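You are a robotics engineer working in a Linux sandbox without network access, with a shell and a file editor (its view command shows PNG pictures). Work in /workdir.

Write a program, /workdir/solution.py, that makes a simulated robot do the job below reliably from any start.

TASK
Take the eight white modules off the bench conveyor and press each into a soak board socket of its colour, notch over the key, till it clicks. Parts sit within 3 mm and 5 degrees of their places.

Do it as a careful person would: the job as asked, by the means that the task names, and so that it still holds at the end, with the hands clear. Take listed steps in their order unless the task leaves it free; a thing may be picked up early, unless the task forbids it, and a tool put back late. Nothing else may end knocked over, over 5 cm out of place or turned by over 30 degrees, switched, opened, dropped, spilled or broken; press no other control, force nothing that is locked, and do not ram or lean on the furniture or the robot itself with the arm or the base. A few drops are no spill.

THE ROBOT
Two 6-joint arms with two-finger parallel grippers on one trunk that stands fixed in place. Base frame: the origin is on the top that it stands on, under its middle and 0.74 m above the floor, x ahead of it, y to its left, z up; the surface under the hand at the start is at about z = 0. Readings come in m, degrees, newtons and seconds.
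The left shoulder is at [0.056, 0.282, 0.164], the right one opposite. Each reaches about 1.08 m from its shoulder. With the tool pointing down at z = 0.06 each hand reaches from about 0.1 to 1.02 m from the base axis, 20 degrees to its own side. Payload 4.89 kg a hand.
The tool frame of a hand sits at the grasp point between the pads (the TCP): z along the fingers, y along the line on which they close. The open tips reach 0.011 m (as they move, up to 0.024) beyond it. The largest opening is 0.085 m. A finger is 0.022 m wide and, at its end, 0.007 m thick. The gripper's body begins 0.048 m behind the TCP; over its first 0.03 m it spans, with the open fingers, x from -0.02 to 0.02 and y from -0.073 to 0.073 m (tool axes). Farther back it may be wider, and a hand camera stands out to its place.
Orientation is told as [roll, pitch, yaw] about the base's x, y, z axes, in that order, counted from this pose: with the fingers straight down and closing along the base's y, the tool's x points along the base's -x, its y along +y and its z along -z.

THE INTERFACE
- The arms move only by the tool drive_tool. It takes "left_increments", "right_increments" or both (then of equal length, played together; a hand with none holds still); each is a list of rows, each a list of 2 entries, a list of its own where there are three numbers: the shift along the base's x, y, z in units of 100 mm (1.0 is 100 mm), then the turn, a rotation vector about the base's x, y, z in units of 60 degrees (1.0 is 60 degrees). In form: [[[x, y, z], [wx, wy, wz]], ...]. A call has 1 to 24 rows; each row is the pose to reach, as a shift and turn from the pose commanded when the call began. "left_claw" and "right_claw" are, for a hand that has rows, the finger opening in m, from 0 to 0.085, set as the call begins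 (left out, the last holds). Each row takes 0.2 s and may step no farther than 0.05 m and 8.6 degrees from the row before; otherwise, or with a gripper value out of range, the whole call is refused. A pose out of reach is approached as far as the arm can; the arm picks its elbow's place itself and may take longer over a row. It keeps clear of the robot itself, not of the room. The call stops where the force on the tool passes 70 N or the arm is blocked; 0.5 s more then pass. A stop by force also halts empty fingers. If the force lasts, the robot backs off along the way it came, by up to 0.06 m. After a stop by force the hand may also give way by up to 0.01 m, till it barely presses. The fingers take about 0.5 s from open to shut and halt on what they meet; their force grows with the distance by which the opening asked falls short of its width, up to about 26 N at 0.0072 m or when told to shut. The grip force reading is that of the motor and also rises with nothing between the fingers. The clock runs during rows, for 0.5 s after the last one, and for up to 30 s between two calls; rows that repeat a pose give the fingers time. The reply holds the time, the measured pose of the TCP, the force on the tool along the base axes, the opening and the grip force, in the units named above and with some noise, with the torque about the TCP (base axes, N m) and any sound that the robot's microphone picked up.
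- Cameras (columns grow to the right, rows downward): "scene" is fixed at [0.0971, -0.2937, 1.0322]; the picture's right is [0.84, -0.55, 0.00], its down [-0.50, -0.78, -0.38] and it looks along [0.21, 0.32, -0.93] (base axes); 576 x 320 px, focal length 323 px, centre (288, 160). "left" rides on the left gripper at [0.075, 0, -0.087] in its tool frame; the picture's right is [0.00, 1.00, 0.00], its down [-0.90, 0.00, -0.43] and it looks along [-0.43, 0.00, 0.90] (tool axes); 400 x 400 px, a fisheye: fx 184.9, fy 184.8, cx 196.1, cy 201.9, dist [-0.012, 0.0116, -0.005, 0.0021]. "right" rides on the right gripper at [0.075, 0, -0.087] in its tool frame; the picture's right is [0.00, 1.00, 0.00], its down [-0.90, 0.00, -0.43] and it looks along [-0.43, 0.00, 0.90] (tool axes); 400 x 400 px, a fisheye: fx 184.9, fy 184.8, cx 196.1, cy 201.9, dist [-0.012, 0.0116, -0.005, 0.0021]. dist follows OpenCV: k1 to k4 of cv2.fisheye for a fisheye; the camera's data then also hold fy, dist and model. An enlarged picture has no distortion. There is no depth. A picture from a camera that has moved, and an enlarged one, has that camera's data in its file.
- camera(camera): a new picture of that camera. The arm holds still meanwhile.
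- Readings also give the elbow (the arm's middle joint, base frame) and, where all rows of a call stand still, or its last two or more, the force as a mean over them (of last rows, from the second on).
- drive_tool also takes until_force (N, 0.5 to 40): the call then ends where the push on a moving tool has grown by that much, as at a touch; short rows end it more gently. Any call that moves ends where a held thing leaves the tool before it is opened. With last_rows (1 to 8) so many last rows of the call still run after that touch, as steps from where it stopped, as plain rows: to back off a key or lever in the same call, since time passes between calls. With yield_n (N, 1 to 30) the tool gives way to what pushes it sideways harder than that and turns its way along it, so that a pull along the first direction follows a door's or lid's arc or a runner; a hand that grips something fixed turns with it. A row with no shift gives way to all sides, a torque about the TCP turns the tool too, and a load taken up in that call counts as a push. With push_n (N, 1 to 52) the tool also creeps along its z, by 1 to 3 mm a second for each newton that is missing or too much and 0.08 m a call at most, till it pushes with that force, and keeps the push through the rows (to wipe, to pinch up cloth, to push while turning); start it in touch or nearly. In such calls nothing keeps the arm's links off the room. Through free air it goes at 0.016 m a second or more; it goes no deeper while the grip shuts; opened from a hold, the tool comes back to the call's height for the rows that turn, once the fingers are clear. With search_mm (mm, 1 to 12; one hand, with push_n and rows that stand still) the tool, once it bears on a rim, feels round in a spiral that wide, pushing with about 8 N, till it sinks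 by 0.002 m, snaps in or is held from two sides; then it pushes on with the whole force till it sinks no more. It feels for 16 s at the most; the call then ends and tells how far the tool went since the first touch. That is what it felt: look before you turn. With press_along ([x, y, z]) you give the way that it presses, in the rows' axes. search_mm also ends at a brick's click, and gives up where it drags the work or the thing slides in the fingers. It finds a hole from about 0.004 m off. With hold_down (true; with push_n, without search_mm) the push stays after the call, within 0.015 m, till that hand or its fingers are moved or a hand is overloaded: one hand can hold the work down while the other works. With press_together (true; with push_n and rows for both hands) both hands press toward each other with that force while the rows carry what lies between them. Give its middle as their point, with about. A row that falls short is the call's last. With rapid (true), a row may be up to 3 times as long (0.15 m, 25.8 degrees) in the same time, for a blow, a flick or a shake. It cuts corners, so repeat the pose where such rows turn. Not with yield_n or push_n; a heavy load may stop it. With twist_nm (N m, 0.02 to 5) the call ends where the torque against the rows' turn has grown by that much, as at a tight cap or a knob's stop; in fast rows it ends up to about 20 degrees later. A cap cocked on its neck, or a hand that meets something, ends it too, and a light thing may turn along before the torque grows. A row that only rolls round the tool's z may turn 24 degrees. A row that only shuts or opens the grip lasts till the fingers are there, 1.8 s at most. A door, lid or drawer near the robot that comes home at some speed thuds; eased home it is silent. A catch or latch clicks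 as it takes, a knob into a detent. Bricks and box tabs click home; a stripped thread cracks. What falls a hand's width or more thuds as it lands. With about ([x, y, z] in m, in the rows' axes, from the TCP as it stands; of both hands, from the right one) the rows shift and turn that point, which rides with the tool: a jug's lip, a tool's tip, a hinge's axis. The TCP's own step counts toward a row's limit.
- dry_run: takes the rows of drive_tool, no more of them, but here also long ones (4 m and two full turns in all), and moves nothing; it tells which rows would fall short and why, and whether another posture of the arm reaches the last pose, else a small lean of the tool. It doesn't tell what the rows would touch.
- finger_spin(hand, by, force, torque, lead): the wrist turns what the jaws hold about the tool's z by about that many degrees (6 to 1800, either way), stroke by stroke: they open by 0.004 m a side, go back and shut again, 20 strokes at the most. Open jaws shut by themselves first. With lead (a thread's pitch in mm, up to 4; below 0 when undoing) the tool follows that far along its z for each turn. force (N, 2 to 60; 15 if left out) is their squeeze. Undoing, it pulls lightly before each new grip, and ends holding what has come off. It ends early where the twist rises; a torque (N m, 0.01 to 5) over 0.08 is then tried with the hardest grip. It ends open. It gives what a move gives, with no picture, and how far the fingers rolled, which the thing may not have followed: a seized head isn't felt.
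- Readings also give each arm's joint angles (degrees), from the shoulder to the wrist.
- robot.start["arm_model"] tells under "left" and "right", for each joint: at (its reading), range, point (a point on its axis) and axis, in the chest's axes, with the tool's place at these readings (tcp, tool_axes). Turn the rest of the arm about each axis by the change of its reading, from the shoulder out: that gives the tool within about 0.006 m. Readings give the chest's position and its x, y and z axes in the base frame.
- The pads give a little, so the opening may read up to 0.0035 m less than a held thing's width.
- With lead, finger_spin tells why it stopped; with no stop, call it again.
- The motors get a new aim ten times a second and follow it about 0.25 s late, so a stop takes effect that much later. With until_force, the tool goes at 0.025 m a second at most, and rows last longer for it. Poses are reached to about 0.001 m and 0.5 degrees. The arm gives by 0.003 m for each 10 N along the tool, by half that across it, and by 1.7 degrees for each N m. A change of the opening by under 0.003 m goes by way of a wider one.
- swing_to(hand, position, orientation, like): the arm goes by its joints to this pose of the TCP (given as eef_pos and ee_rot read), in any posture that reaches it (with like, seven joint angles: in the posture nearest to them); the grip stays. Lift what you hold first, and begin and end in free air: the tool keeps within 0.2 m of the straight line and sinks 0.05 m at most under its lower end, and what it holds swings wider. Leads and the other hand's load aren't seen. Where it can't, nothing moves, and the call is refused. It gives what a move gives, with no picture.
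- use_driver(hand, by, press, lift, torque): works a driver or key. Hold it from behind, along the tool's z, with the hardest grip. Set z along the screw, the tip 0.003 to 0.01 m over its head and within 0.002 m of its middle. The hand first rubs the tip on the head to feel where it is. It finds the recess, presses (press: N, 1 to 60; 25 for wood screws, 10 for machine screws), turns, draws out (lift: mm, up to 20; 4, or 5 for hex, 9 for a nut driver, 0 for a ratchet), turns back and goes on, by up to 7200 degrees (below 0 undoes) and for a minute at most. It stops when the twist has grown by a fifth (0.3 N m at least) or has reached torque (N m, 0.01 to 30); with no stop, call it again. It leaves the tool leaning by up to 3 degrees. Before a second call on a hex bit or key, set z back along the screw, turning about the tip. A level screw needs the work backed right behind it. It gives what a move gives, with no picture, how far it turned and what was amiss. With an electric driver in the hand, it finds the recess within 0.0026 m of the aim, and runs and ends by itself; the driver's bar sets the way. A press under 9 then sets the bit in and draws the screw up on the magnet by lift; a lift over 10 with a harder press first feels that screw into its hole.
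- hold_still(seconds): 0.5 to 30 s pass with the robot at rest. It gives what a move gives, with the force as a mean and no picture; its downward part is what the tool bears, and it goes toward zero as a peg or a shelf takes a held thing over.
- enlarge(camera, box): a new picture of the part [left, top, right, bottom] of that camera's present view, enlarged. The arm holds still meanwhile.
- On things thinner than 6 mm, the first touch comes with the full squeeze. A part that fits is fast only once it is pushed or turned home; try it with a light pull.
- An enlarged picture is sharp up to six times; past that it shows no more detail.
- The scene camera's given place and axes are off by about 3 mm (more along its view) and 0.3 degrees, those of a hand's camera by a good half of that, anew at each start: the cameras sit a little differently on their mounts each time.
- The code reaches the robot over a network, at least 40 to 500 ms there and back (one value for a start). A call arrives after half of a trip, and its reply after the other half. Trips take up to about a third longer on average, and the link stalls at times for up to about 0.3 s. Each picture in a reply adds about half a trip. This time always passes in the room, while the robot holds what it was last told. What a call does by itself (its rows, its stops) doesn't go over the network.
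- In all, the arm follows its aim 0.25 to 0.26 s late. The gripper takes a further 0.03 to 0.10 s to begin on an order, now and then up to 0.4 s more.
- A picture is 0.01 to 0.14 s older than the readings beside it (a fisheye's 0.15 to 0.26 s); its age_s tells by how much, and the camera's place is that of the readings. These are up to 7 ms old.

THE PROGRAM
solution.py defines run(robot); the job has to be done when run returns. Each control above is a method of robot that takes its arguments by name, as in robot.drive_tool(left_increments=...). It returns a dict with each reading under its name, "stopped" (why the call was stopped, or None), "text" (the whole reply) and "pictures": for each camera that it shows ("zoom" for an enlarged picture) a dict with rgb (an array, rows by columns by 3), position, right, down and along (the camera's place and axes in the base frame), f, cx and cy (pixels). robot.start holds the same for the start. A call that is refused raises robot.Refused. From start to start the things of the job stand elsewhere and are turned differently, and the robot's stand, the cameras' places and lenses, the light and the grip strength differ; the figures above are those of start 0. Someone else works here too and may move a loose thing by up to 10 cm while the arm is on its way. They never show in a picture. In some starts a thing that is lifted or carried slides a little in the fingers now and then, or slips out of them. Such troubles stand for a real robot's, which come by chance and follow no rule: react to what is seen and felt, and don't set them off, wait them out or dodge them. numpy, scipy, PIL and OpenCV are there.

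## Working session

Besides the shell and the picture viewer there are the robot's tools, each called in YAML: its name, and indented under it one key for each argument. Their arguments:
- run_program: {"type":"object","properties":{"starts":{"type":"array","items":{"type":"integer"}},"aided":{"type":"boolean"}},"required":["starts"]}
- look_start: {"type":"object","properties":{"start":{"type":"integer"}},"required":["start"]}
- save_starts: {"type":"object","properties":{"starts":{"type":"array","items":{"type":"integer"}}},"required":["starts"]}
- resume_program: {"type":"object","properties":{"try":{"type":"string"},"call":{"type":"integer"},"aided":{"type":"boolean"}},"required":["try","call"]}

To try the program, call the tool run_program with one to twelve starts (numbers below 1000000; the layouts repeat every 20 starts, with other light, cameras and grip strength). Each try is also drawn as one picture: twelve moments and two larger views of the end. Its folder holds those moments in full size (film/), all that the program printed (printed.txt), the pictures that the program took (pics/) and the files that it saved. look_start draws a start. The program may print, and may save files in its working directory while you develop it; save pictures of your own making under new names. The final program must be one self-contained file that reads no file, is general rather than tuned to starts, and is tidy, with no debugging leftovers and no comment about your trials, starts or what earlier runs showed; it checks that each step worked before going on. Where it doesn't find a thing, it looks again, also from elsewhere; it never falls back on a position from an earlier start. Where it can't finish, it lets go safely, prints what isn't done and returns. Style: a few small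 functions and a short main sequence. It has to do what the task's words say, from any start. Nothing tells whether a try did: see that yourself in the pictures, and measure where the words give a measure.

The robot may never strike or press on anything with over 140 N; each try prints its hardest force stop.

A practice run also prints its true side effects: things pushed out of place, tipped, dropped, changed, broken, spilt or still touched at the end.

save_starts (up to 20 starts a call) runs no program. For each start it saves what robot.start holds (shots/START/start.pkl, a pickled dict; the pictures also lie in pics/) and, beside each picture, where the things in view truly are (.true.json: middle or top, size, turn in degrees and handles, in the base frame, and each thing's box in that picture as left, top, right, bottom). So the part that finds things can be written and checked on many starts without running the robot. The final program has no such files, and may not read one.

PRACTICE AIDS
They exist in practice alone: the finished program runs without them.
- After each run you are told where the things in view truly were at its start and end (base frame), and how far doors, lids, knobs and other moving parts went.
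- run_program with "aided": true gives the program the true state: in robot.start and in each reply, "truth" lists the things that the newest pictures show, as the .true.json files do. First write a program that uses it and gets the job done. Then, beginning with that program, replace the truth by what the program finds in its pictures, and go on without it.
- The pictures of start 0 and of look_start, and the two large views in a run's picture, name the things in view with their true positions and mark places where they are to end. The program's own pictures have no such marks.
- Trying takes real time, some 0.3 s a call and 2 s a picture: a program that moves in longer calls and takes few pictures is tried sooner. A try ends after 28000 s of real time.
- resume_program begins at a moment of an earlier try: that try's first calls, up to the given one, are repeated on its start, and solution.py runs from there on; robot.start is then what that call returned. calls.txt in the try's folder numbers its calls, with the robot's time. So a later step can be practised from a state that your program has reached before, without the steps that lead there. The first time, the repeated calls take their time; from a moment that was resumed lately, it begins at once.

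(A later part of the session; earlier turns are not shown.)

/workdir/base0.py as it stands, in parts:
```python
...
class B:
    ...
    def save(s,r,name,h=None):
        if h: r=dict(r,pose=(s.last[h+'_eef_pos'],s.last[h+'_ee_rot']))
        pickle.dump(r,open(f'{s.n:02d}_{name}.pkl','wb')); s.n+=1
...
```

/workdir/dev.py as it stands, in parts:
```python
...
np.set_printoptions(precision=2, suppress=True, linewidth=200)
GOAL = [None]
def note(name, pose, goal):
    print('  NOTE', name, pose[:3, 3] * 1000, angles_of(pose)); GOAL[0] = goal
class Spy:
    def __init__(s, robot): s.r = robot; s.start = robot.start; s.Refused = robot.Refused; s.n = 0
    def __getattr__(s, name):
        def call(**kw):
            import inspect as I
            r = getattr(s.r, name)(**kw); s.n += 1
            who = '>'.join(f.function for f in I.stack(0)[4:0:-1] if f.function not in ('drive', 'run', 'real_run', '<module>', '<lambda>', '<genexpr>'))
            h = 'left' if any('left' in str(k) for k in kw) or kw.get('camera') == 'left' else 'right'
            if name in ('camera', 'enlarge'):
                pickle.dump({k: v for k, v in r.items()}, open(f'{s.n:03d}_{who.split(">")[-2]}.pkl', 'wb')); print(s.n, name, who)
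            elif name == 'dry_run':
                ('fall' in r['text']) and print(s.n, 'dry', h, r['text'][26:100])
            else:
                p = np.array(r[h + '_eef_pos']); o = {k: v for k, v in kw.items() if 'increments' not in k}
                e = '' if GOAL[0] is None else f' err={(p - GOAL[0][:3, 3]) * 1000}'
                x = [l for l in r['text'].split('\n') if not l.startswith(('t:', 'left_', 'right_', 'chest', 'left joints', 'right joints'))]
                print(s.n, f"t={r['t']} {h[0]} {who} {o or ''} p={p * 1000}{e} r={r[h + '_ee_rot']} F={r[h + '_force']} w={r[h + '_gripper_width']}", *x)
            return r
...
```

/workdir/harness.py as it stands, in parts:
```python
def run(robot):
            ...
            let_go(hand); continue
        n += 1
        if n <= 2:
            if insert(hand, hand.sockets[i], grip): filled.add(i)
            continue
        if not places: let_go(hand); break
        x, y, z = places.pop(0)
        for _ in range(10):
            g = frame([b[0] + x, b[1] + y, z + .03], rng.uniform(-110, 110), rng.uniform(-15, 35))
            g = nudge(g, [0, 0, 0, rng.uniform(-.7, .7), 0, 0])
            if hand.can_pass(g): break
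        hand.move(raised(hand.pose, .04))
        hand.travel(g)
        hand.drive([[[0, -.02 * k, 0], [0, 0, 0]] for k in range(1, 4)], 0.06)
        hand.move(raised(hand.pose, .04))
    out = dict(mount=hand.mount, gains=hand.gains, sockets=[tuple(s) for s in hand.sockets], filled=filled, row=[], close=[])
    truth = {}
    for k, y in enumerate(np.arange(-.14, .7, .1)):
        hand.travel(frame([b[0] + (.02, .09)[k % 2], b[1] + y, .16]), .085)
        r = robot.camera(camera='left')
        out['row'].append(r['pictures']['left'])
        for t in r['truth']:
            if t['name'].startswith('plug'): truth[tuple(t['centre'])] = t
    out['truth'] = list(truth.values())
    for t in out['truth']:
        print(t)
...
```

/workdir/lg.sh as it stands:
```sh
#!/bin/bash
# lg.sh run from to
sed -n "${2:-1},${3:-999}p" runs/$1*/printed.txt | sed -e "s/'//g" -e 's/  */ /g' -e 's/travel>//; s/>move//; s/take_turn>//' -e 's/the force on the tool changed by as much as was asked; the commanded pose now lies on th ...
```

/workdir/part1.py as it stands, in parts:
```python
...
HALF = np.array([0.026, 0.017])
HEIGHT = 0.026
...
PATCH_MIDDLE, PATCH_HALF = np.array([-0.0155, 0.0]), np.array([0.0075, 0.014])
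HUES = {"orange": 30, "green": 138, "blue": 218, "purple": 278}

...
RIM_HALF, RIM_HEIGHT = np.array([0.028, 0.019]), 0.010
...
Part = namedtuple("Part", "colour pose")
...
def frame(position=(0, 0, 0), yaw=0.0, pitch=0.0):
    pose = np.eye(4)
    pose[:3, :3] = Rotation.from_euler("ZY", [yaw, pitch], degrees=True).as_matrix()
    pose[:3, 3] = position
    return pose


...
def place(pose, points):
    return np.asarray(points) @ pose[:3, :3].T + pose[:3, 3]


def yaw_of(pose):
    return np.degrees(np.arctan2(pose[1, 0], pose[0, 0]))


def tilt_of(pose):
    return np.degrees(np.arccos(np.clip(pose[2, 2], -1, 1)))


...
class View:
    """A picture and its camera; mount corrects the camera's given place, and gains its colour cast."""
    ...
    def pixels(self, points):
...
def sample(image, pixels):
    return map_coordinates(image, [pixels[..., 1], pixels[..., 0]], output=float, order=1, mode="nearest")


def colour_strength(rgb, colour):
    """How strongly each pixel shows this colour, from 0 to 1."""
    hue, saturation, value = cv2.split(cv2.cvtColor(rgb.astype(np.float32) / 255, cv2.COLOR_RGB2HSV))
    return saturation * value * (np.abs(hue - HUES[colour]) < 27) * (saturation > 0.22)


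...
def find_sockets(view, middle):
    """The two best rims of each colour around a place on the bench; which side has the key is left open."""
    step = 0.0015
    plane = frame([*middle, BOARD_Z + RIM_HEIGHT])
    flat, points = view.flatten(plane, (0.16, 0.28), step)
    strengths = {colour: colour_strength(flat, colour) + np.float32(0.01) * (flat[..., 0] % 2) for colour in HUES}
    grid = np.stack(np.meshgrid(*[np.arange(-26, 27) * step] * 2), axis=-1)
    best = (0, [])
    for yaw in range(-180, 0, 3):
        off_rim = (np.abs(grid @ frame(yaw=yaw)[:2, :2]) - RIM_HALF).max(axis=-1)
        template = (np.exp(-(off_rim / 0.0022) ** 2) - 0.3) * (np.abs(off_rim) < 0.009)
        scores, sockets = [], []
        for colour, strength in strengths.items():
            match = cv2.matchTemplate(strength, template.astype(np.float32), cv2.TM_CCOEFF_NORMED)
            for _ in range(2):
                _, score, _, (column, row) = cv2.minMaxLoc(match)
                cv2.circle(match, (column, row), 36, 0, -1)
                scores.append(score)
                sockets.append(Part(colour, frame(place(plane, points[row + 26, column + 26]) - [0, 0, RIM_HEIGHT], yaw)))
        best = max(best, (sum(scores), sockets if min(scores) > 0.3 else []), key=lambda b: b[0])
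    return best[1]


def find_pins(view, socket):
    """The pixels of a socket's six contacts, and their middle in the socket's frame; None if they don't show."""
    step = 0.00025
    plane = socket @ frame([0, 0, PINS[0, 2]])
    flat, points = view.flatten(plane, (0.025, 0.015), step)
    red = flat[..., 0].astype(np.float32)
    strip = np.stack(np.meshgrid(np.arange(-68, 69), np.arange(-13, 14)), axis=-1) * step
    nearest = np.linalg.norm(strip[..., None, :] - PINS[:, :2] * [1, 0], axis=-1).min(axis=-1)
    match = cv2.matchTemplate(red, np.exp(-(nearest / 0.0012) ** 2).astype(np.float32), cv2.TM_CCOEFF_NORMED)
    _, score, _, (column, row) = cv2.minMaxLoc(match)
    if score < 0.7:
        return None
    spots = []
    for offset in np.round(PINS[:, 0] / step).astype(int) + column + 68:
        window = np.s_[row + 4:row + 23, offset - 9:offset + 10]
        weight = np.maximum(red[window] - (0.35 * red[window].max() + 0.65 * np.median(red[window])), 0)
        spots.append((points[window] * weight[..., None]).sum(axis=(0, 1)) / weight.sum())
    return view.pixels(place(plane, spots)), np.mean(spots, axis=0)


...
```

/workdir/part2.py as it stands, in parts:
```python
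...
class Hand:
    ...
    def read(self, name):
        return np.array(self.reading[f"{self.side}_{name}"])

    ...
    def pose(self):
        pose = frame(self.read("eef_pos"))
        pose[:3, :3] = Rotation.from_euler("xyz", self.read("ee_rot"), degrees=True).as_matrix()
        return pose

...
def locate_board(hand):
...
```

View /workdir/v/a.png

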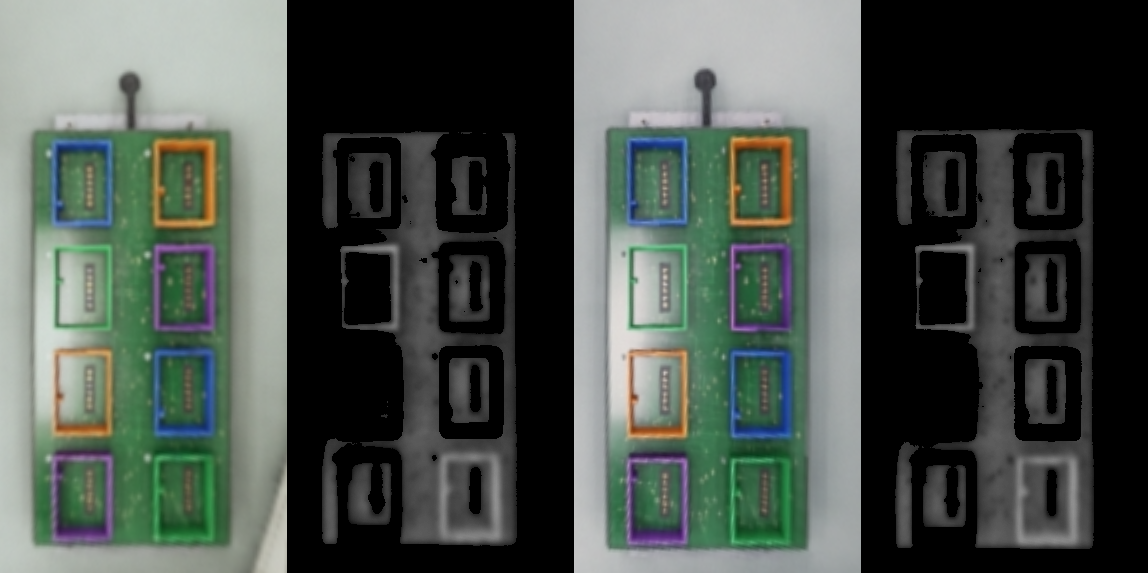

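```bash
cd /workdir && python - <<'EOF'
s=open('part1.py').read()
s=s.replace('HUES = {"orange": 30, "green": 138, "blue": 218, "purple": 278}','HUES = {"orange": 30, "blue": 218, "purple": 278, "green": 138}')
old=s[s.index('    strengths = {colour: colour_strength(flat'):s.index('def find_pins')]
new='''    strengths = {colour: colour_strength(flat, colour) ** 2 + np.float32(0.005) * (flat[..., 0] % 2) for colour in HUES}
    grid = np.stack(np.meshgrid(*[np.arange(-26, 27) * step] * 2), axis=-1)
    middles = place(plane, points[26:-26, 26:-26]) - [0, 0, RIM_HEIGHT]
    best = (0, [])
    for yaw in range(-180, 0, 3):
        off_rim = (np.abs(grid @ frame(yaw=yaw)[:2, :2]) - RIM_HALF).max(axis=-1)
        template = (np.exp(-(off_rim / 0.0022) ** 2) - 0.3) * (np.abs(off_rim) < 0.009)
        scores, sockets, free = [], [], np.ones(middles.shape[:2], np.uint8)
        for colour, strength in strengths.items():
            match = cv2.matchTemplate(strength, template.astype(np.float32), cv2.TM_CCOEFF_NORMED)
            for _ in range(2):
                _, score, _, (column, row) = cv2.minMaxLoc(match, free)
                cv2.circle(free, (column, row), 40, 0, -1)
                scores.append(score)
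                sockets.append(Part(colour, frame(middles[row, column], yaw)))
        best = max(best, (sum(scores), sockets if min(scores) > 0.3 else []), key=lambda b: b[0])
    return best[1]


'''
s=s.replace(old,new)
open('part1.py','w').write(s)
d=open('dev.py').read()
d=d.replace('''GOAL = [None]
''','''GOAL = [None]
LOG = []
def print(*a):
    if not LOG: LOG.append(open('log.txt', 'w'))
    LOG[0].write(' '.join(map(str, a)) + '\\n'); LOG[0].flush()
''').replace('''who.split(">")[-2]''','''(["x", "x"] + who.split(">"))[-2]''').replace("'chest', ","'chest', 'head', ")
open('dev.py','w').write(d)
EOF
sed -i 's/printed.txt/log.txt/' lg.sh
cat > t3.py <<'EOF'
from part1 import *
import time,glob,pickle
from PIL import Image
np.set_printoptions(precision=1,suppress=True,linewidth=150)
def chk(name,p,mid):
    v=View(p,gains=None); S=find_sockets(v,mid)
    if not S: print(name,'none'); return
    P=np.array([s.pose[:2,3] for s in S])*1000; P-=P.mean(0)
    print(name,'err',max(np.abs(np.abs(P[:,0])-36).max(),np.abs(np.abs(np.abs(P[:,1])-74)-37).max()).round(1),round(yaw_of(S[0].pose)))
for f in sorted(glob.glob('runs/*/*locate_board.pkl')):
    p=list(pickle.load(open(f,'rb'))['pictures'].values())[0]; chk(f,p,(p['position'][0]+.025,p['position'][1]))
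for i in range(20):
    chk(i,pickle.load(open(f'shots/{i}/start.pkl','rb'))['pictures']['right'],(.29,-.24))
EOF
python t3.py | tr '\n' ';'
```

```text
runs/007_start0/006_locate_board.pkl err 2.6 -90;runs/008_start0/007_locate_board.pkl err 1.5 -90;runs/009_start15/007_locate_board.pkl err 2.8 -90;runs/009_start2/007_locate_board.pkl err 2.4 -90;runs/009_start7/007_locate_board.pkl err 2.4 -90;runs/009_start8/007_locate_board.pkl err 1.5 -90;0 err 1.9 -90;1 err 2.2 -90;2 none;3 none;4 err 1.9 -90;5 err 1.7 -90;6 none;7 err 1.7 -90;8 none;9 none;10 err 1.1 -90;11 none;12 none;13 none;14 none;15 none;16 err 1.9 -90;17 none;18 none;19 none;
```

```bash
cd /workdir && sed -i 's/z + .03\]/z - .012]/; s/np.arange(-.14, .7, .1)/np.arange(-.1, .72, .1)/; s/-.02 \* k/-.01 * k/' harness.py && cat part1.py part2.py harness.py dev.py > solution.py
```

```text
(no output)
```

run_program:
  starts: [2,7,8,15]
  aided: true

```text
start 2: the program ran to its end; ended at 252 s after 224 calls; force stops 0; side effects: none; picture: runs/010_start2/film.png
truly, at the start (base frame, m): plug-in module middle [0.271, 0.251, 0.061], turned 161.0 degrees; plug-in module middle [0.241, 0.162, 0.062], turned -13.0 degrees; plug-in module middle [0.239, 0.004, 0.062], turned 26.0 degrees; plug-in module middle [0.36, 0.243, 0.063], turned -127.0 degrees; plug-in module middle [0.323, -0.032, 0.062], turned 39.0 degrees; plug-in module middle [0.282, 0.376, 0.061], turned 136.0 degrees; plug-in module middle [0.325, 0.166, 0.061], turned -81.0 degrees; plug-in module middle [0.265, 0.088, 0.061], turned 0.0 degrees; leaflet middle [0.507, -0.242, 0.133], turned -88.0 degrees
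truly, at the end (base frame, m): plug-in module middle [0.249, -0.337, 0.039], turned -90.0 degrees; plug-in module middle [0.319, -0.174, 0.049], turned 38.0 degrees; plug-in module middle [0.057, 0.067, 0.017], turned -150.0 degrees; plug-in module middle [0.293, -0.401, 0.047], turned 180.0 degrees; plug-in module middle [0.305, 0.027, 0.061], turned 56.0 degrees; plug-in module middle [0.249, -0.263, 0.039], turned -90.0 degrees; plug-in module middle [0.215, -0.109, 0.013], turned 27.0 degrees; plug-in module middle [0.134, -0.31, 0.013], turned 30.0 degrees; leaflet middle [0.507, -0.242, 0.133], turned -88.0 degrees

start 7: the program ran to its end; ended at 273 s after 192 calls; force stops 0; side effects: none; picture: runs/010_start7/film.png
truly, at the start (base frame, m): plug-in module middle [0.311, 0.176, 0.061], turned 179.0 degrees; plug-in module middle [0.248, 0.464, 0.061], turned -159.0 degrees; plug-in module middle [0.251, 0.067, 0.061], turned 127.0 degrees; plug-in module middle [0.314, 0.323, 0.061], turned -61.0 degrees; plug-in module middle [0.32, 0.109, 0.061], turned -95.0 degrees; plug-in module middle [0.217, 0.387, 0.063], turned -29.0 degrees; plug-in module middle [0.293, 0.229, 0.061], turned -175.0 degrees; plug-in module middle [0.243, 0.165, 0.061], turned -96.0 degrees; leaflet middle [0.523, -0.141, 0.133], turned -73.0 degrees
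truly, at the end (base frame, m): plug-in module middle [0.246, -0.008, 0.028], turned 66.0 degrees; plug-in module middle [0.248, 0.464, 0.061], turned -159.0 degrees; plug-in module middle [0.255, -0.298, 0.049], turned 146.0 degrees; plug-in module middle [0.321, -0.311, 0.039], turned -90.0 degrees; plug-in module middle [0.321, -0.237, 0.039], turned -90.0 degrees; plug-in module middle [0.217, 0.387, 0.063], turned -29.0 degrees; plug-in module middle [0.157, -0.153, 0.013], turned -97.0 degrees; plug-in module middle [0.266, -0.124, 0.049], turned 102.0 degrees; leaflet middle [0.523, -0.141, 0.133], turned -73.0 degrees

start 8: the program ran to its end; ended at 286 s after 228 calls; force stops 0; side effects: none; picture: runs/010_start8/film.png
truly, at the start (base frame, m): plug-in module middle [0.324, 0.163, 0.061], turned -78.0 degrees; plug-in module middle [0.263, 0.353, 0.061], turned 12.0 degrees; plug-in module middle [0.263, 0.078, 0.061], turned -91.0 degrees; plug-in module middle [0.286, 0.447, 0.061], turned 51.0 degrees; plug-in module middle [0.344, 0.081, 0.063], turned 65.0 degrees; plug-in module middle [0.33, 0.363, 0.061], turned 82.0 degrees; plug-in module middle [0.276, 0.287, 0.061], turned -17.0 degrees; plug-in module middle [0.244, 0.206, 0.062], turned -32.0 degrees; leaflet middle [0.554, -0.091, 0.133], turned -92.0 degrees
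truly, at the end (base frame, m): plug-in module middle [0.249, -0.237, 0.039], turned -90.0 degrees; plug-in module middle [0.26, 0.275, 0.061], turned 13.0 degrees; plug-in module middle [0.285, -0.161, 0.044], turned -89.0 degrees; plug-in module middle [0.207, 0.226, 0.063], turned 141.0 degrees; plug-in module middle [0.287, -0.324, 0.045], turned 91.0 degrees; plug-in module middle [0.158, -0.142, 0.013], turned -60.0 degrees; plug-in module middle [0.332, -0.018, 0.019], turned 167.0 degrees; plug-in module middle [0.249, -0.311, 0.039], turned -90.0 degrees; leaflet middle [0.554, -0.091, 0.133], turned -92.0 degrees

start 15: the program ran to its end; ended at 289 s after 227 calls; force stops 0; side effects: none; picture: runs/010_start15/film.png
truly, at the start (base frame, m): plug-in module middle [0.264, 0.321, 0.061], turned 70.0 degrees; plug-in module middle [0.293, 0.082, 0.061], turned -161.0 degrees; plug-in module middle [0.251, -0.014, 0.061], turned -112.0 degrees; plug-in module middle [0.293, 0.228, 0.061], turned 120.0 degrees; plug-in module middle [0.331, 0.003, 0.061], turned -96.0 degrees; plug-in module middle [0.272, 0.158, 0.061], turned -165.0 degrees; plug-in module middle [0.358, 0.145, 0.063], turned 165.0 degrees; plug-in module middle [0.334, 0.32, 0.062], turned -114.0 degrees; leaflet middle [0.556, -0.122, 0.133], turned -82.0 degrees
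truly, at the end (base frame, m): plug-in module middle [0.264, 0.321, 0.061], turned 69.0 degrees; plug-in module middle [0.179, -0.205, 0.024], turned -160.0 degrees; plug-in module middle [0.321, -0.337, 0.039], turned -90.0 degrees; plug-in module middle [0.318, -0.122, 0.02], turned 178.0 degrees; plug-in module middle [0.333, -0.401, 0.049], turned -136.0 degrees; plug-in module middle [0.402, -0.201, 0.017], turned -76.0 degrees; plug-in module middle [0.249, -0.337, 0.039], turned -90.0 degrees; plug-in module middle [0.281, 0.059, 0.061], turned 106.0 degrees; leaflet middle [0.556, -0.122, 0.133], turned -82.0 degrees
```

```bash
cd /workdir && cat > t4.py <<'EOF'
import pickle,glob,numpy as np
from PIL import Image
ims=[]
for f in sorted(glob.glob('runs/010*/drops.pkl')):
    d=pickle.load(open(f,'rb')); print(f,len(d['row']))
    for t,vs in d['close']:
        print(' ',t['centre'],t['yaw'],t['tilt'],len(vs))
        ims+=[v['rgb'] for v in vs]+[np.zeros((400,400,3),np.uint8)]*(3-len(vs))
ims+=[ims[0]*0]*(-len(ims)%9)
M=np.vstack([np.hstack(ims[i:i+9]) for i in range(0,len(ims),9)])
Image.fromarray(M).resize((M.shape[1]//2,M.shape[0]//2),Image.LANCZOS).save('v/a.png')
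EOF
python t4.py; grep -h -e heard -e 'left the tool' runs/010*/log.txt | grep -v snap | cut -c1-60,150-300
```

```text
runs/010_start15/drops.pkl 9
  [0.179, -0.205, 0.024] -160.0 29 1
  [0.318, -0.122, 0.02] 178.0 103 3
  [0.402, -0.201, 0.017] -76.0 90 2
runs/010_start2/drops.pkl 9
  [0.057, 0.067, 0.017] -150.0 90 2
  [0.293, -0.401, 0.047] 180.0 18 2
  [0.215, -0.109, 0.013] 27.0 180 2
  [0.134, -0.31, 0.013] 30.0 180 0
runs/010_start7/drops.pkl 9
  [0.246, -0.008, 0.028] 66.0 82 3
runs/010_start8/drops.pkl 9
  [0.285, -0.161, 0.044] -89.0 21 3
  [0.287, -0.324, 0.045] 91.0 157 1
  [0.332, -0.018, 0.019] 167.0 83 3
```

View /workdir/v/a.png

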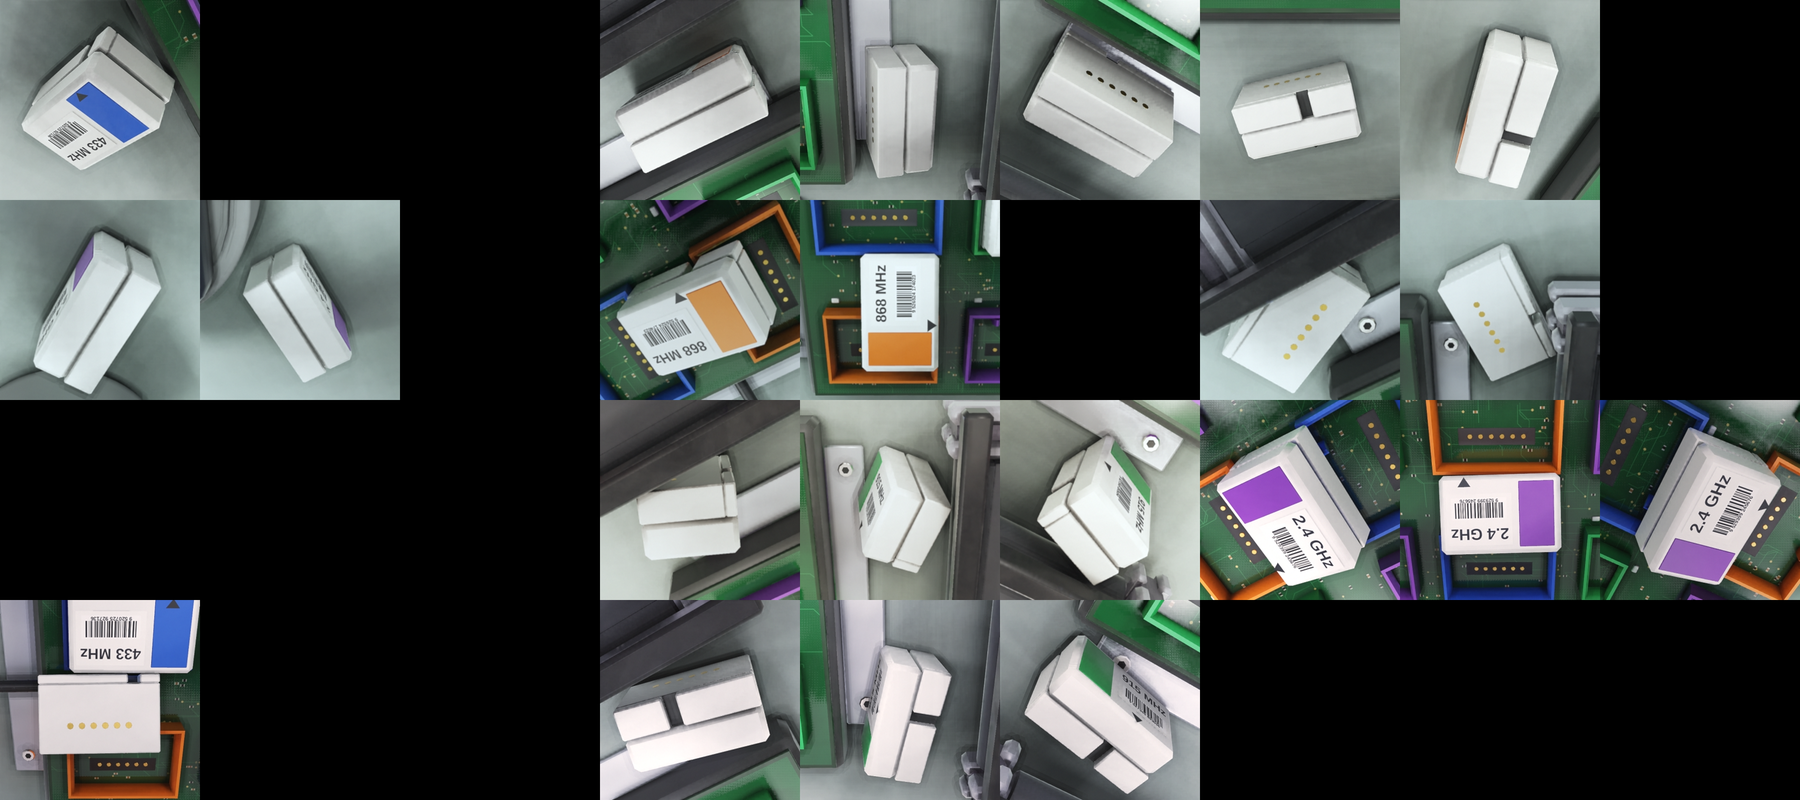

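```bash
cd /workdir && cat > t5.py <<'EOF'
from part1 import *
import pickle,glob
from PIL import Image
def disc(n): return cv2.getStructuringElement(cv2.MORPH_ELLIPSE,(n,n))
def blobs(view):
    white=cv2.morphologyEx(view.rgb.min(axis=2),cv2.MORPH_CLOSE,disc(3))
    small,large=(cv2.morphologyEx(white,cv2.MORPH_OPEN,disc(n)).astype(np.float32) for n in (13,47))
    return np.clip((small-large)/(0.15*small+10),0,1)*small/np.percentile(white,99)
rows=[]
for f in sorted(glob.glob('runs/010*/drops.pkl')):
    d=pickle.load(open(f,'rb')); r=[]
    for p in d['row'][1:4]:
        v=View(p,d['mount'],d['gains']); r+=[v.rgb[:260,30:370],np.dstack([blobs(v)*255]*3).clip(0,255).astype(np.uint8)[:260,30:370]]
    rows.append(np.hstack(r))
Image.fromarray(np.vstack(rows)).save('v/a.png')
EOF
python t5.py
```

```text
(no output)
```

View /workdir/v/a.png

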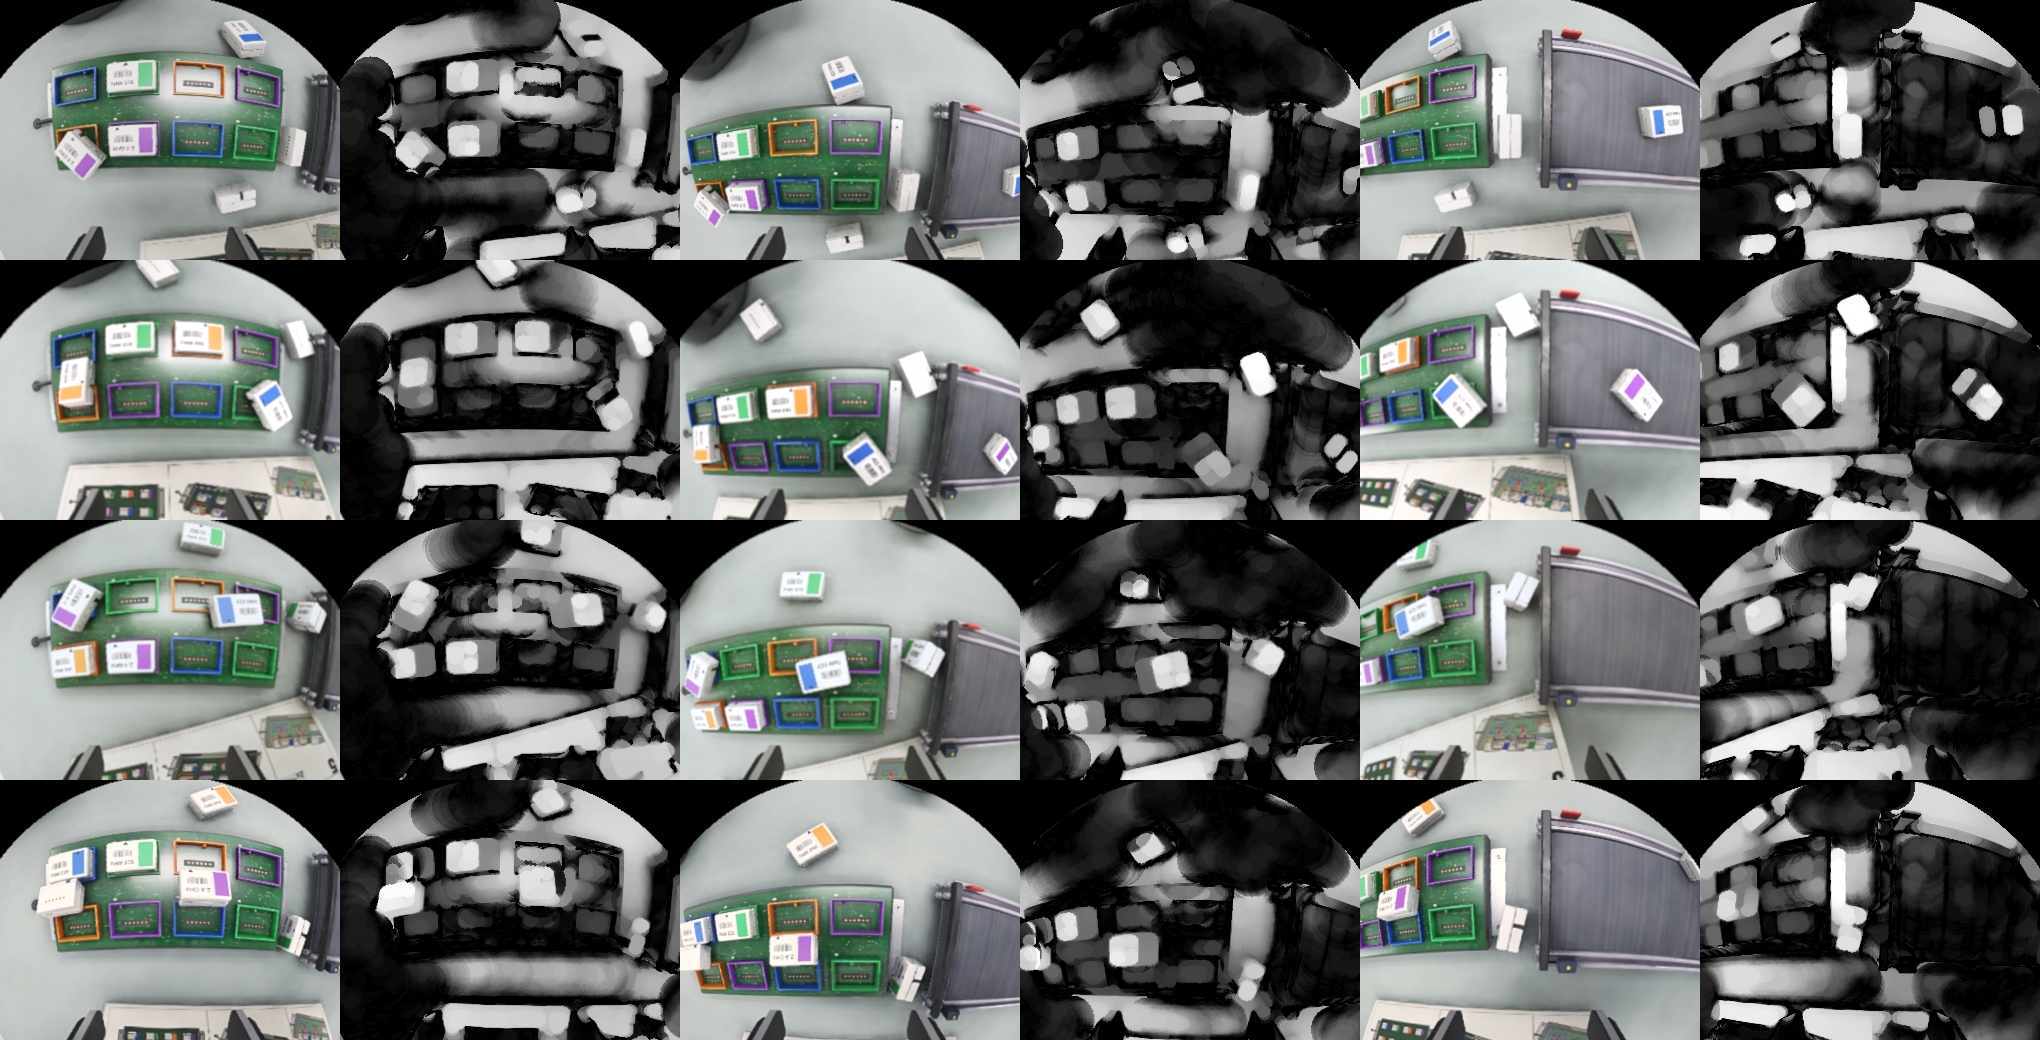

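```bash
cd /workdir && cat > part1b.py <<'EOF'


# ---------------------------------------------------------------- finding a module that has tumbled

BOX = np.array([*HALF, HEIGHT / 2])


def box_lines():
    """A module's edges and seam about its middle: their ends, and the outward directions of the faces beside them."""
    lines = []
    for along, first, second in (np.eye(3), np.eye(3)[[1, 0, 2]], np.eye(3)[[2, 0, 1]]):
        for a in (first, -first):
            for b in (second, -second) + ((0 * second,) if second[2] else ()):
                lines.append([(a + b - 0.7 * along) * (BOX - 0.0005), (a + b + 0.7 * along) * (BOX - 0.0005), a, b])
    return np.array(lines).transpose(1, 0, 2)


def box_cues(view):
    """For each pixel: how white it is, and the direction of a clear edge there (as its double angle), blurred and sharp."""
    white = view.rgb.min(axis=2).astype(np.float32)
    bench = np.median(white[white > 0.55 * np.percentile(white, 99)])
    slope = np.stack(np.gradient(np.log(cv2.GaussianBlur(white, (0, 0), 0.7) + 30)), axis=-1) @ [1j, 1]
    edge = slope ** 2 / (np.abs(slope) ** 2 + 0.015 ** 2)
    layers = np.dstack([np.clip(white / bench - 0.3, 0, 1), edge.real, edge.imag]).astype(np.float32)
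    return [cv2.GaussianBlur(layers, (0, 0), blur) for blur in (2.5, 0.8)]


def look_up(layers, pixels):
    return cv2.remap(layers, pixels.astype(np.float32), None, cv2.INTER_LINEAR)


def box_scores(view, layers, middles, turns):
    """How well a white box at each of many poses matches the picture."""
    starts, ends, faces, other_faces = box_lines()
    eye = np.einsum("nij,ni->nj", turns, view.position - middles)
    shown = [eye @ side.T > np.abs(side) @ BOX for side in (faces, other_faces)]
    weights = (shown[0] != shown[1]) * np.linalg.norm(ends - starts, axis=1)
    start, end = (view.pixels(middles[:, None] + points @ turns.transpose(0, 2, 1)) for points in (starts, ends))
    across = (end - start) @ [1j, -1]
    edges = sum(look_up(layers, start + share * (end - start)) for share in np.linspace(0, 1, 6)) / 6
    agreement = (edges[..., 1:] @ [1, 1j] * np.exp(-2j * np.angle(across))).real
    inside = look_up(layers, 0.35 * (start + end) + 0.3 * start.mean(axis=1, keepdims=True))[..., 0]
    return (agreement * weights).sum(axis=1) / weights.sum(axis=1) + 0.7 * inside.mean(axis=1)


def fit_box(views, near):
    """The pose (of the middle) and the score of the box that matches best near a point, by breeding random guesses."""
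    random, count, cues = np.random.default_rng(0), 1500, [box_cues(view) for view in views]
    middles = near + random.normal(0, 0.007, (4 * count, 3))
    lying = Rotation.from_euler("zx", [[0, 0], [0, 90], [90, 90]], degrees=True)[random.integers(3, size=4 * count)]
    turns = Rotation.from_euler("xyz", random.uniform(-1, 1, (4 * count, 3)) * [0.4, 0.4, np.pi]) * lying
    for spread in np.geomspace(1, 0.08, 12):
        scores = np.mean([box_scores(view, cue[int(spread < 0.3)], middles, turns.as_matrix())
                          for view, cue in zip(views, cues)], axis=0)
        best = np.argsort(-scores)[np.arange(count) % int(150 * spread)]
        pose = frame(middles[best[0]])
        pose[:3, :3] = turns[best[0]].as_matrix()
        middles = middles[best] + random.normal(0, 0.003 * spread, (count, 3))
        turns = turns[best] * Rotation.from_rotvec(random.normal(0, 0.15 * spread, (count, 3)))
    return pose, scores.max()


def nearest(views, point):
    return sorted(views, key=lambda view: np.linalg.norm(view.position[:2] - point[:2]))[:3]


def find_boxes(views, known):
    """Boxes at the whitest places in the views, apart from the known middles, the best match first."""
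    eyes = np.array([view.position for view in views])
    low, high = eyes.min(axis=0) - 0.12, eyes.max(axis=0) + 0.12
    grid = np.mgrid[low[0]:high[0]:0.005, low[1]:high[1]:0.005, 0.015:0.09:0.005].reshape(3, -1).T
    weights = np.exp(-((grid[:, :2] - eyes[:, None, :2]) ** 2).sum(axis=-1) / 0.12 ** 2)
    seen = [sample(cv2.blur(box_cues(view)[0][..., 0], (9, 9)), view.pixels(grid)) for view in views]
    whiteness, fits = np.average(seen, axis=0, weights=weights), []
    for middle in known:
        whiteness[np.linalg.norm(grid - middle, axis=1) < 0.03] = 0
    for _ in range(12):
        near = grid[whiteness.argmax()]
        pose, score = fit_box(nearest(views, near), near)
        whiteness[np.linalg.norm((grid - near) * [1, 1, 0.4], axis=1) < 0.03] = 0
        fits.append((score, pose, near))
    return fits
EOF
cat part1.py part1b.py > vis.py
cat > t6.py <<'EOF'
from vis import *
import pickle,glob,time,sys
from PIL import Image
np.set_printoptions(precision=1,suppress=True,linewidth=150)
def drawbox(im,v,pose,col=(255,0,0),sc=1):
    s,e,_,_=box_lines()
    for a,b in zip(v.pixels(place(pose,s)),v.pixels(place(pose,e))): cv2.line(im,tuple(int(x) for x in (a+.5)*sc),tuple(int(x) for x in (b+.5)*sc),col,1)
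def err(pose,t):
    tl=tilt_of(pose); return f"err {(pose[:3,3]-t['centre'])*1000} tilt {min(tl,180-tl):.0f}/{min(t['tilt'],180-t['tilt'])} yaw {(yaw_of(pose)-t['yaw']+90)%180-90:.0f}"
if __name__=='__main__':
  for f in sorted(glob.glob('runs/010*/drops.pkl')):
    d=pickle.load(open(f,'rb')); V=[View(p,d['mount'],d['gains']) for p in d['row']]
    known=[t['centre'] for t in d['truth'] if t['tilt']<8]; t0=time.time()
    fits=find_boxes(V,known); print(f,time.time()-t0,[t['centre'] for t in d['truth'] if t['tilt']>=8])
    for s,pose,near in fits:
        t=min(d['truth'],key=lambda t:np.linalg.norm(pose[:3,3]-t['centre']))
        print(f'  {s:.2f}',near*1000,pose[:3,3]*1000,(err(pose,t)+(' known' if t['tilt']<8 else '')) if np.linalg.norm(pose[:3,3]-t['centre'])<.03 else '')
EOF
python t6.py
```

```text
runs/010_start15/drops.pkl 4.424435615539551 [[0.179, -0.205, 0.024], [0.318, -0.122, 0.02], [0.402, -0.201, 0.017]]
  1.18 [ 306.7 -120.9   35. ] [ 315.6 -124.9   22.2] err [-2.4 -2.9  2.2] tilt 68/77 yaw -2
  1.19 [ 401.7 -215.9   30. ] [ 400.7 -202.9   18.2] err [-1.3 -1.9  1.2] tilt 21/90 yaw 2
  1.19 [ 396.7 -185.9   35. ] [ 400.6 -202.9   18.2] err [-1.4 -1.9  1.2] tilt 21/90 yaw 2
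  1.11 [ 331.7 -415.9   15. ] [ 334.5 -408.4   43.1] err [ 1.5 -7.4 -5.9] tilt 28/0 yaw -2 known
  1.33 [261.7 319.1  25. ] [261.8 320.5  58.7] err [-2.2 -0.5 -2.3] tilt 3/0 yaw -1 known
  1.18 [ 161.7 -200.9   30. ] [ 177.5 -206.    24.8] err [-1.5 -1.   0.8] tilt 32/29 yaw 1
  1.18 [ 336.7 -120.9   25. ] [ 315.7 -125.    21.7] err [-2.3 -3.   1.7] tilt 68/77 yaw -2
  1.18 [ 316.7 -395.9   75. ] [ 331.2 -403.2   47.2] err [-1.8 -2.2 -1.8] tilt 16/0 yaw -1 known
  1.02 [196.7   4.1  55. ] [185.2 -12.8  60.5] 
  1.44 [ 251.7 -345.9   70. ] [ 246.1 -338.4   39.8] err [-2.9 -1.4  0.8] tilt 14/0 yaw -0 known
  1.01 [ 376.7 -205.9   70. ] [ 394.4 -203.1   42.4] err [-7.6 -2.1 25.4] tilt 73/90 yaw -4
  1.42 [ 306.7 -345.9   65. ] [ 319.6 -338.7   37.7] err [-1.4 -1.7 -1.3] tilt 10/0 yaw -3 known
runs/010_start2/drops.pkl 4.442610740661621 [[0.057, 0.067, 0.017], [0.293, -0.401, 0.047], [0.215, -0.109, 0.013], [0.134, -0.31, 0.013]]
  1.28 [ 203.3 -117.2   30. ] [ 214.7 -108.3   21.2] err [-0.3  0.7  8.2] tilt 23/0 yaw -5
  0.41 [118.3 522.8  65. ] [118.  532.5  55.4] 
  1.28 [ 233.3 -107.2   30. ] [ 214.6 -108.3   20.8] err [-0.4  0.7  7.8] tilt 22/0 yaw -5
  1.29 [ 273.3 -392.2   55. ] [ 293.3 -400.1   48.6] err [0.3 0.9 1.6] tilt 19/18 yaw 1
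  1.32 [ 138.3 -302.2   25. ] [ 132.6 -309.7   16.5] err [-1.4  0.3  3.5] tilt 6/0 yaw -1
  0.40 [143.3 507.8  85. ] [132.8 519.   76.7] 
  1.03 [198.3   2.8  60. ] [186.7 -11.4  62.3] 
  1.09 [ 418.3 -427.2   45. ] [ 422.1 -417.7   27.1] 
  1.03 [198.3 -27.2  60. ] [187.  -12.   63.2] 
  0.91 [138.3   7.8  15. ] [160.8  -0.7  22.5] 
  0.99 [ 418.3 -167.2   55. ] [ 404.2 -196.1   56.6] 
  1.39 [ 248.3 -342.2   70. ] [ 248.1 -336.7   42. ] err [-0.9  0.3  3. ] tilt 7/0 yaw -1 known
runs/010_start7/drops.pkl 4.3713202476501465 [[0.246, -0.008, 0.028]]
  1.20 [246.4 -10.   50. ] [245.  -10.8  31.4] err [-1.  -2.8  3.4] tilt 73/82 yaw -3
  1.37 [241.4 465.   30. ] [248.5 462.3  64.3] err [ 0.5 -1.7  3.3] tilt 14/0 yaw -2 known
  1.33 [ 241.4 -285.    75. ] [ 255.4 -296.8   51.1] err [0.4 1.2 2.1] tilt 15/0 yaw -0 known
  1.31 [ 251.4 -305.    20. ] [ 255.1 -297.1   50.7] err [0.1 0.9 1.7] tilt 9/0 yaw -1 known
  1.34 [ 326.4 -335.    15. ] [ 320.4 -311.1   41.5] err [-0.6 -0.1  2.5] tilt 7/0 yaw 1 known
  1.35 [ 311.4 -310.    70. ] [ 320.  -310.1   43.3] err [-1.   0.9  4.3] tilt 9/0 yaw 1 known
  1.24 [ 166.4 -165.    40. ] [ 154.4 -153.3   10.9] err [-2.6 -0.3 -2.1] tilt 12/0 yaw 1 known
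  0.96 [416.4 -90.   35. ] [420.5 -96.1  21.6] 
  1.32 [236.4 380.   85. ] [216.7 386.4  62.5] err [-0.3 -0.6 -0.5] tilt 1/0 yaw 0 known
  1.44 [ 311.4 -240.    70. ] [ 320.8 -238.2   39.2] err [-0.2 -1.2  0.2] tilt 6/0 yaw -1 known
  1.44 [ 336.4 -250.    15. ] [ 320.9 -238.4   39.1] err [-0.1 -1.4  0.1] tilt 7/0 yaw -1 known
  1.05 [ 416.4 -120.    50. ] [ 432.8 -140.    34.6] 
runs/010_start8/drops.pkl 4.9058873653411865 [[0.285, -0.161, 0.044], [0.287, -0.324, 0.045], [0.332, -0.018, 0.019]]
  1.34 [ 276.9 -311.9   60. ] [ 283.9 -326.1   49.7] err [-3.1 -2.1  4.7] tilt 27/23 yaw 5
  1.34 [ 276.9 -341.9   50. ] [ 283.9 -326.2   49.2] err [-3.1 -2.2  4.2] tilt 27/23 yaw 5
  1.40 [ 286.9 -166.9   60. ] [ 283.4 -161.7   46.1] err [-1.6 -0.7  2.1] tilt 24/21 yaw -3
  1.26 [ 241.9 -336.9   15. ] [ 246.  -313.8   38.5] err [-3.  -2.8 -0.5] tilt 5/0 yaw 0 known
  1.24 [186.9 233.1  40. ] [205.  224.2  64.3] err [-2.  -1.8  1.3] tilt 3/0 yaw 0 known
  1.25 [ 241.9 -311.9   70. ] [ 246.5 -314.4   40.3] err [-2.5 -3.4  1.3] tilt 3/0 yaw 0 known
  1.11 [311.9 -16.9  35. ] [329.5 -20.3  22.4] err [-2.5 -2.3  3.4] tilt 82/83 yaw 1
  1.44 [ 246.9 -241.9   70. ] [ 246.4 -239.3   42. ] err [-2.6 -2.3  3. ] tilt 15/0 yaw 2 known
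  1.20 [ 301.9 -356.9   15. ] [ 287.6 -332.7   36.7] err [ 0.6 -8.7 -8.3] tilt 26/23 yaw -6
  1.15 [341.9 -21.9  35. ] [329.1 -19.8  21.5] err [-2.9 -1.8  2.5] tilt 84/83 yaw -0
  1.25 [ 171.9 -151.9   40. ] [ 154.2 -145.3   16.5] err [-3.8 -3.3  3.5] tilt 22/0 yaw 6 known
  1.33 [ 301.9 -326.9   20. ] [ 284.4 -326.7   47.7] err [-2.6 -2.7  2.7] tilt 27/23 yaw 5
```

```bash
cd /workdir && cat > t7.py <<'EOF'
from t6 import *
def shrink(p,k):
    q=dict(p); n=round(400*k); k=n/400; q['rgb']=cv2.resize(p['rgb'],(n,n),interpolation=cv2.INTER_AREA); q['f']=p['f']*k; q['cx']=(p['cx']+.5)*k-.5; q['cy']=(p['cy']+.5)*k-.5; return q
ims=[]; rng=np.random.default_rng(1)
for f in sorted(glob.glob('runs/010*/drops.pkl')):
    d=pickle.load(open(f,'rb')); R=[View(p,d['mount'],d['gains']) for p in d['row']]
    for t,ps in d['close']:
        if not ps: continue
        c=np.array(t['centre'])+rng.normal(0,.003,3); o=[]
        for k in (.3,.5,'row'):
            V=[View(shrink(p,.5 if k=='row' else k),d['mount'],d['gains']) for p in ps]+(nearest(R,c) if k=='row' else [])
            pose,s=fit_box(V,c); o.append(f'{s:.2f} '+err(pose,t))
        print(len(ps),' | '.join(o))
        for p in ps:
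            v=View(p,d['mount'],d['gains']); im=v.rgb.copy(); drawbox(im,v,pose); ims.append(im)
ims+=[ims[0]*0]*(-len(ims)%6)
M=np.vstack([np.hstack(ims[i:i+6]) for i in range(0,len(ims),6)])
Image.fromarray(M).resize((M.shape[1]*2//3,M.shape[0]*2//3),Image.LANCZOS).save('v/a.png')
EOF
python t7.py
```

```text
1 1.30 err [-0.7 -0.4 -1.3] tilt 28/29 yaw -0 | 1.31 err [-0.6 -0.2 -0.9] tilt 28/29 yaw 0 | 1.16 err [-0.7 -0.  -0.4] tilt 28/29 yaw -0
3 1.34 err [-0.5 -0.4 -1. ] tilt 77/77 yaw 1 | 1.33 err [-0.7 -0.7 -0.9] tilt 76/77 yaw 1 | 1.22 err [-0.8 -0.7 -1. ] tilt 76/77 yaw 1
2 1.49 err [-1.3 -0.2 -0.3] tilt 89/90 yaw -1 | 1.48 err [-1.2 -0.3 -0.3] tilt 89/90 yaw -1 | 1.17 err [-3.4 -1.   3.6] tilt 16/90 yaw 1
2 1.43 err [0.3 1.8 0.9] tilt 88/90 yaw -0 | 1.44 err [0.4 1.6 0.9] tilt 88/90 yaw -0 | 0.76 err [  2.2   0.4 -10.7] tilt 19/90 yaw 6
2 1.29 err [0.5 0.5 0.4] tilt 21/18 yaw 1 | 1.29 err [0.5 0.5 0.2] tilt 20/18 yaw 0 | 1.28 err [0.5 0.5 0.2] tilt 20/18 yaw 0
2 1.17 err [-0.6 -2.6  2.2] tilt 19/0 yaw 2 | 1.14 err [-0.4 -1.   5.5] tilt 21/0 yaw -5 | 1.19 err [-0.6 -1.7  4.6] tilt 22/0 yaw -5
3 1.22 err [ 0.6 -0.1 -0.8] tilt 80/82 yaw 2 | 1.23 err [ 0.7  0.1 -0.8] tilt 81/82 yaw 2 | 1.16 err [ 0.4  0.2 -0.4] tilt 81/82 yaw -2
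3 1.33 err [-0.2 -1.   0.5] tilt 24/21 yaw 1 | 1.27 err [-0.1 -1.3  0.1] tilt 23/21 yaw 1 | 1.31 err [-0.2 -1.3  0.2] tilt 22/21 yaw -0
1 1.43 err [-3.3 -0.   6. ] tilt 25/23 yaw 5 | 1.44 err [-2.6 -0.1  6.3] tilt 29/23 yaw 5 | 1.33 err [-2.1 -1.1  3. ] tilt 21/23 yaw 0
3 1.28 err [-0.8 -0.7  0.9] tilt 83/83 yaw 1 | 1.28 err [-0.8 -1.   0.9] tilt 83/83 yaw 0 | 1.17 err [-1.1 -0.7  1.1] tilt 84/83 yaw 0
```

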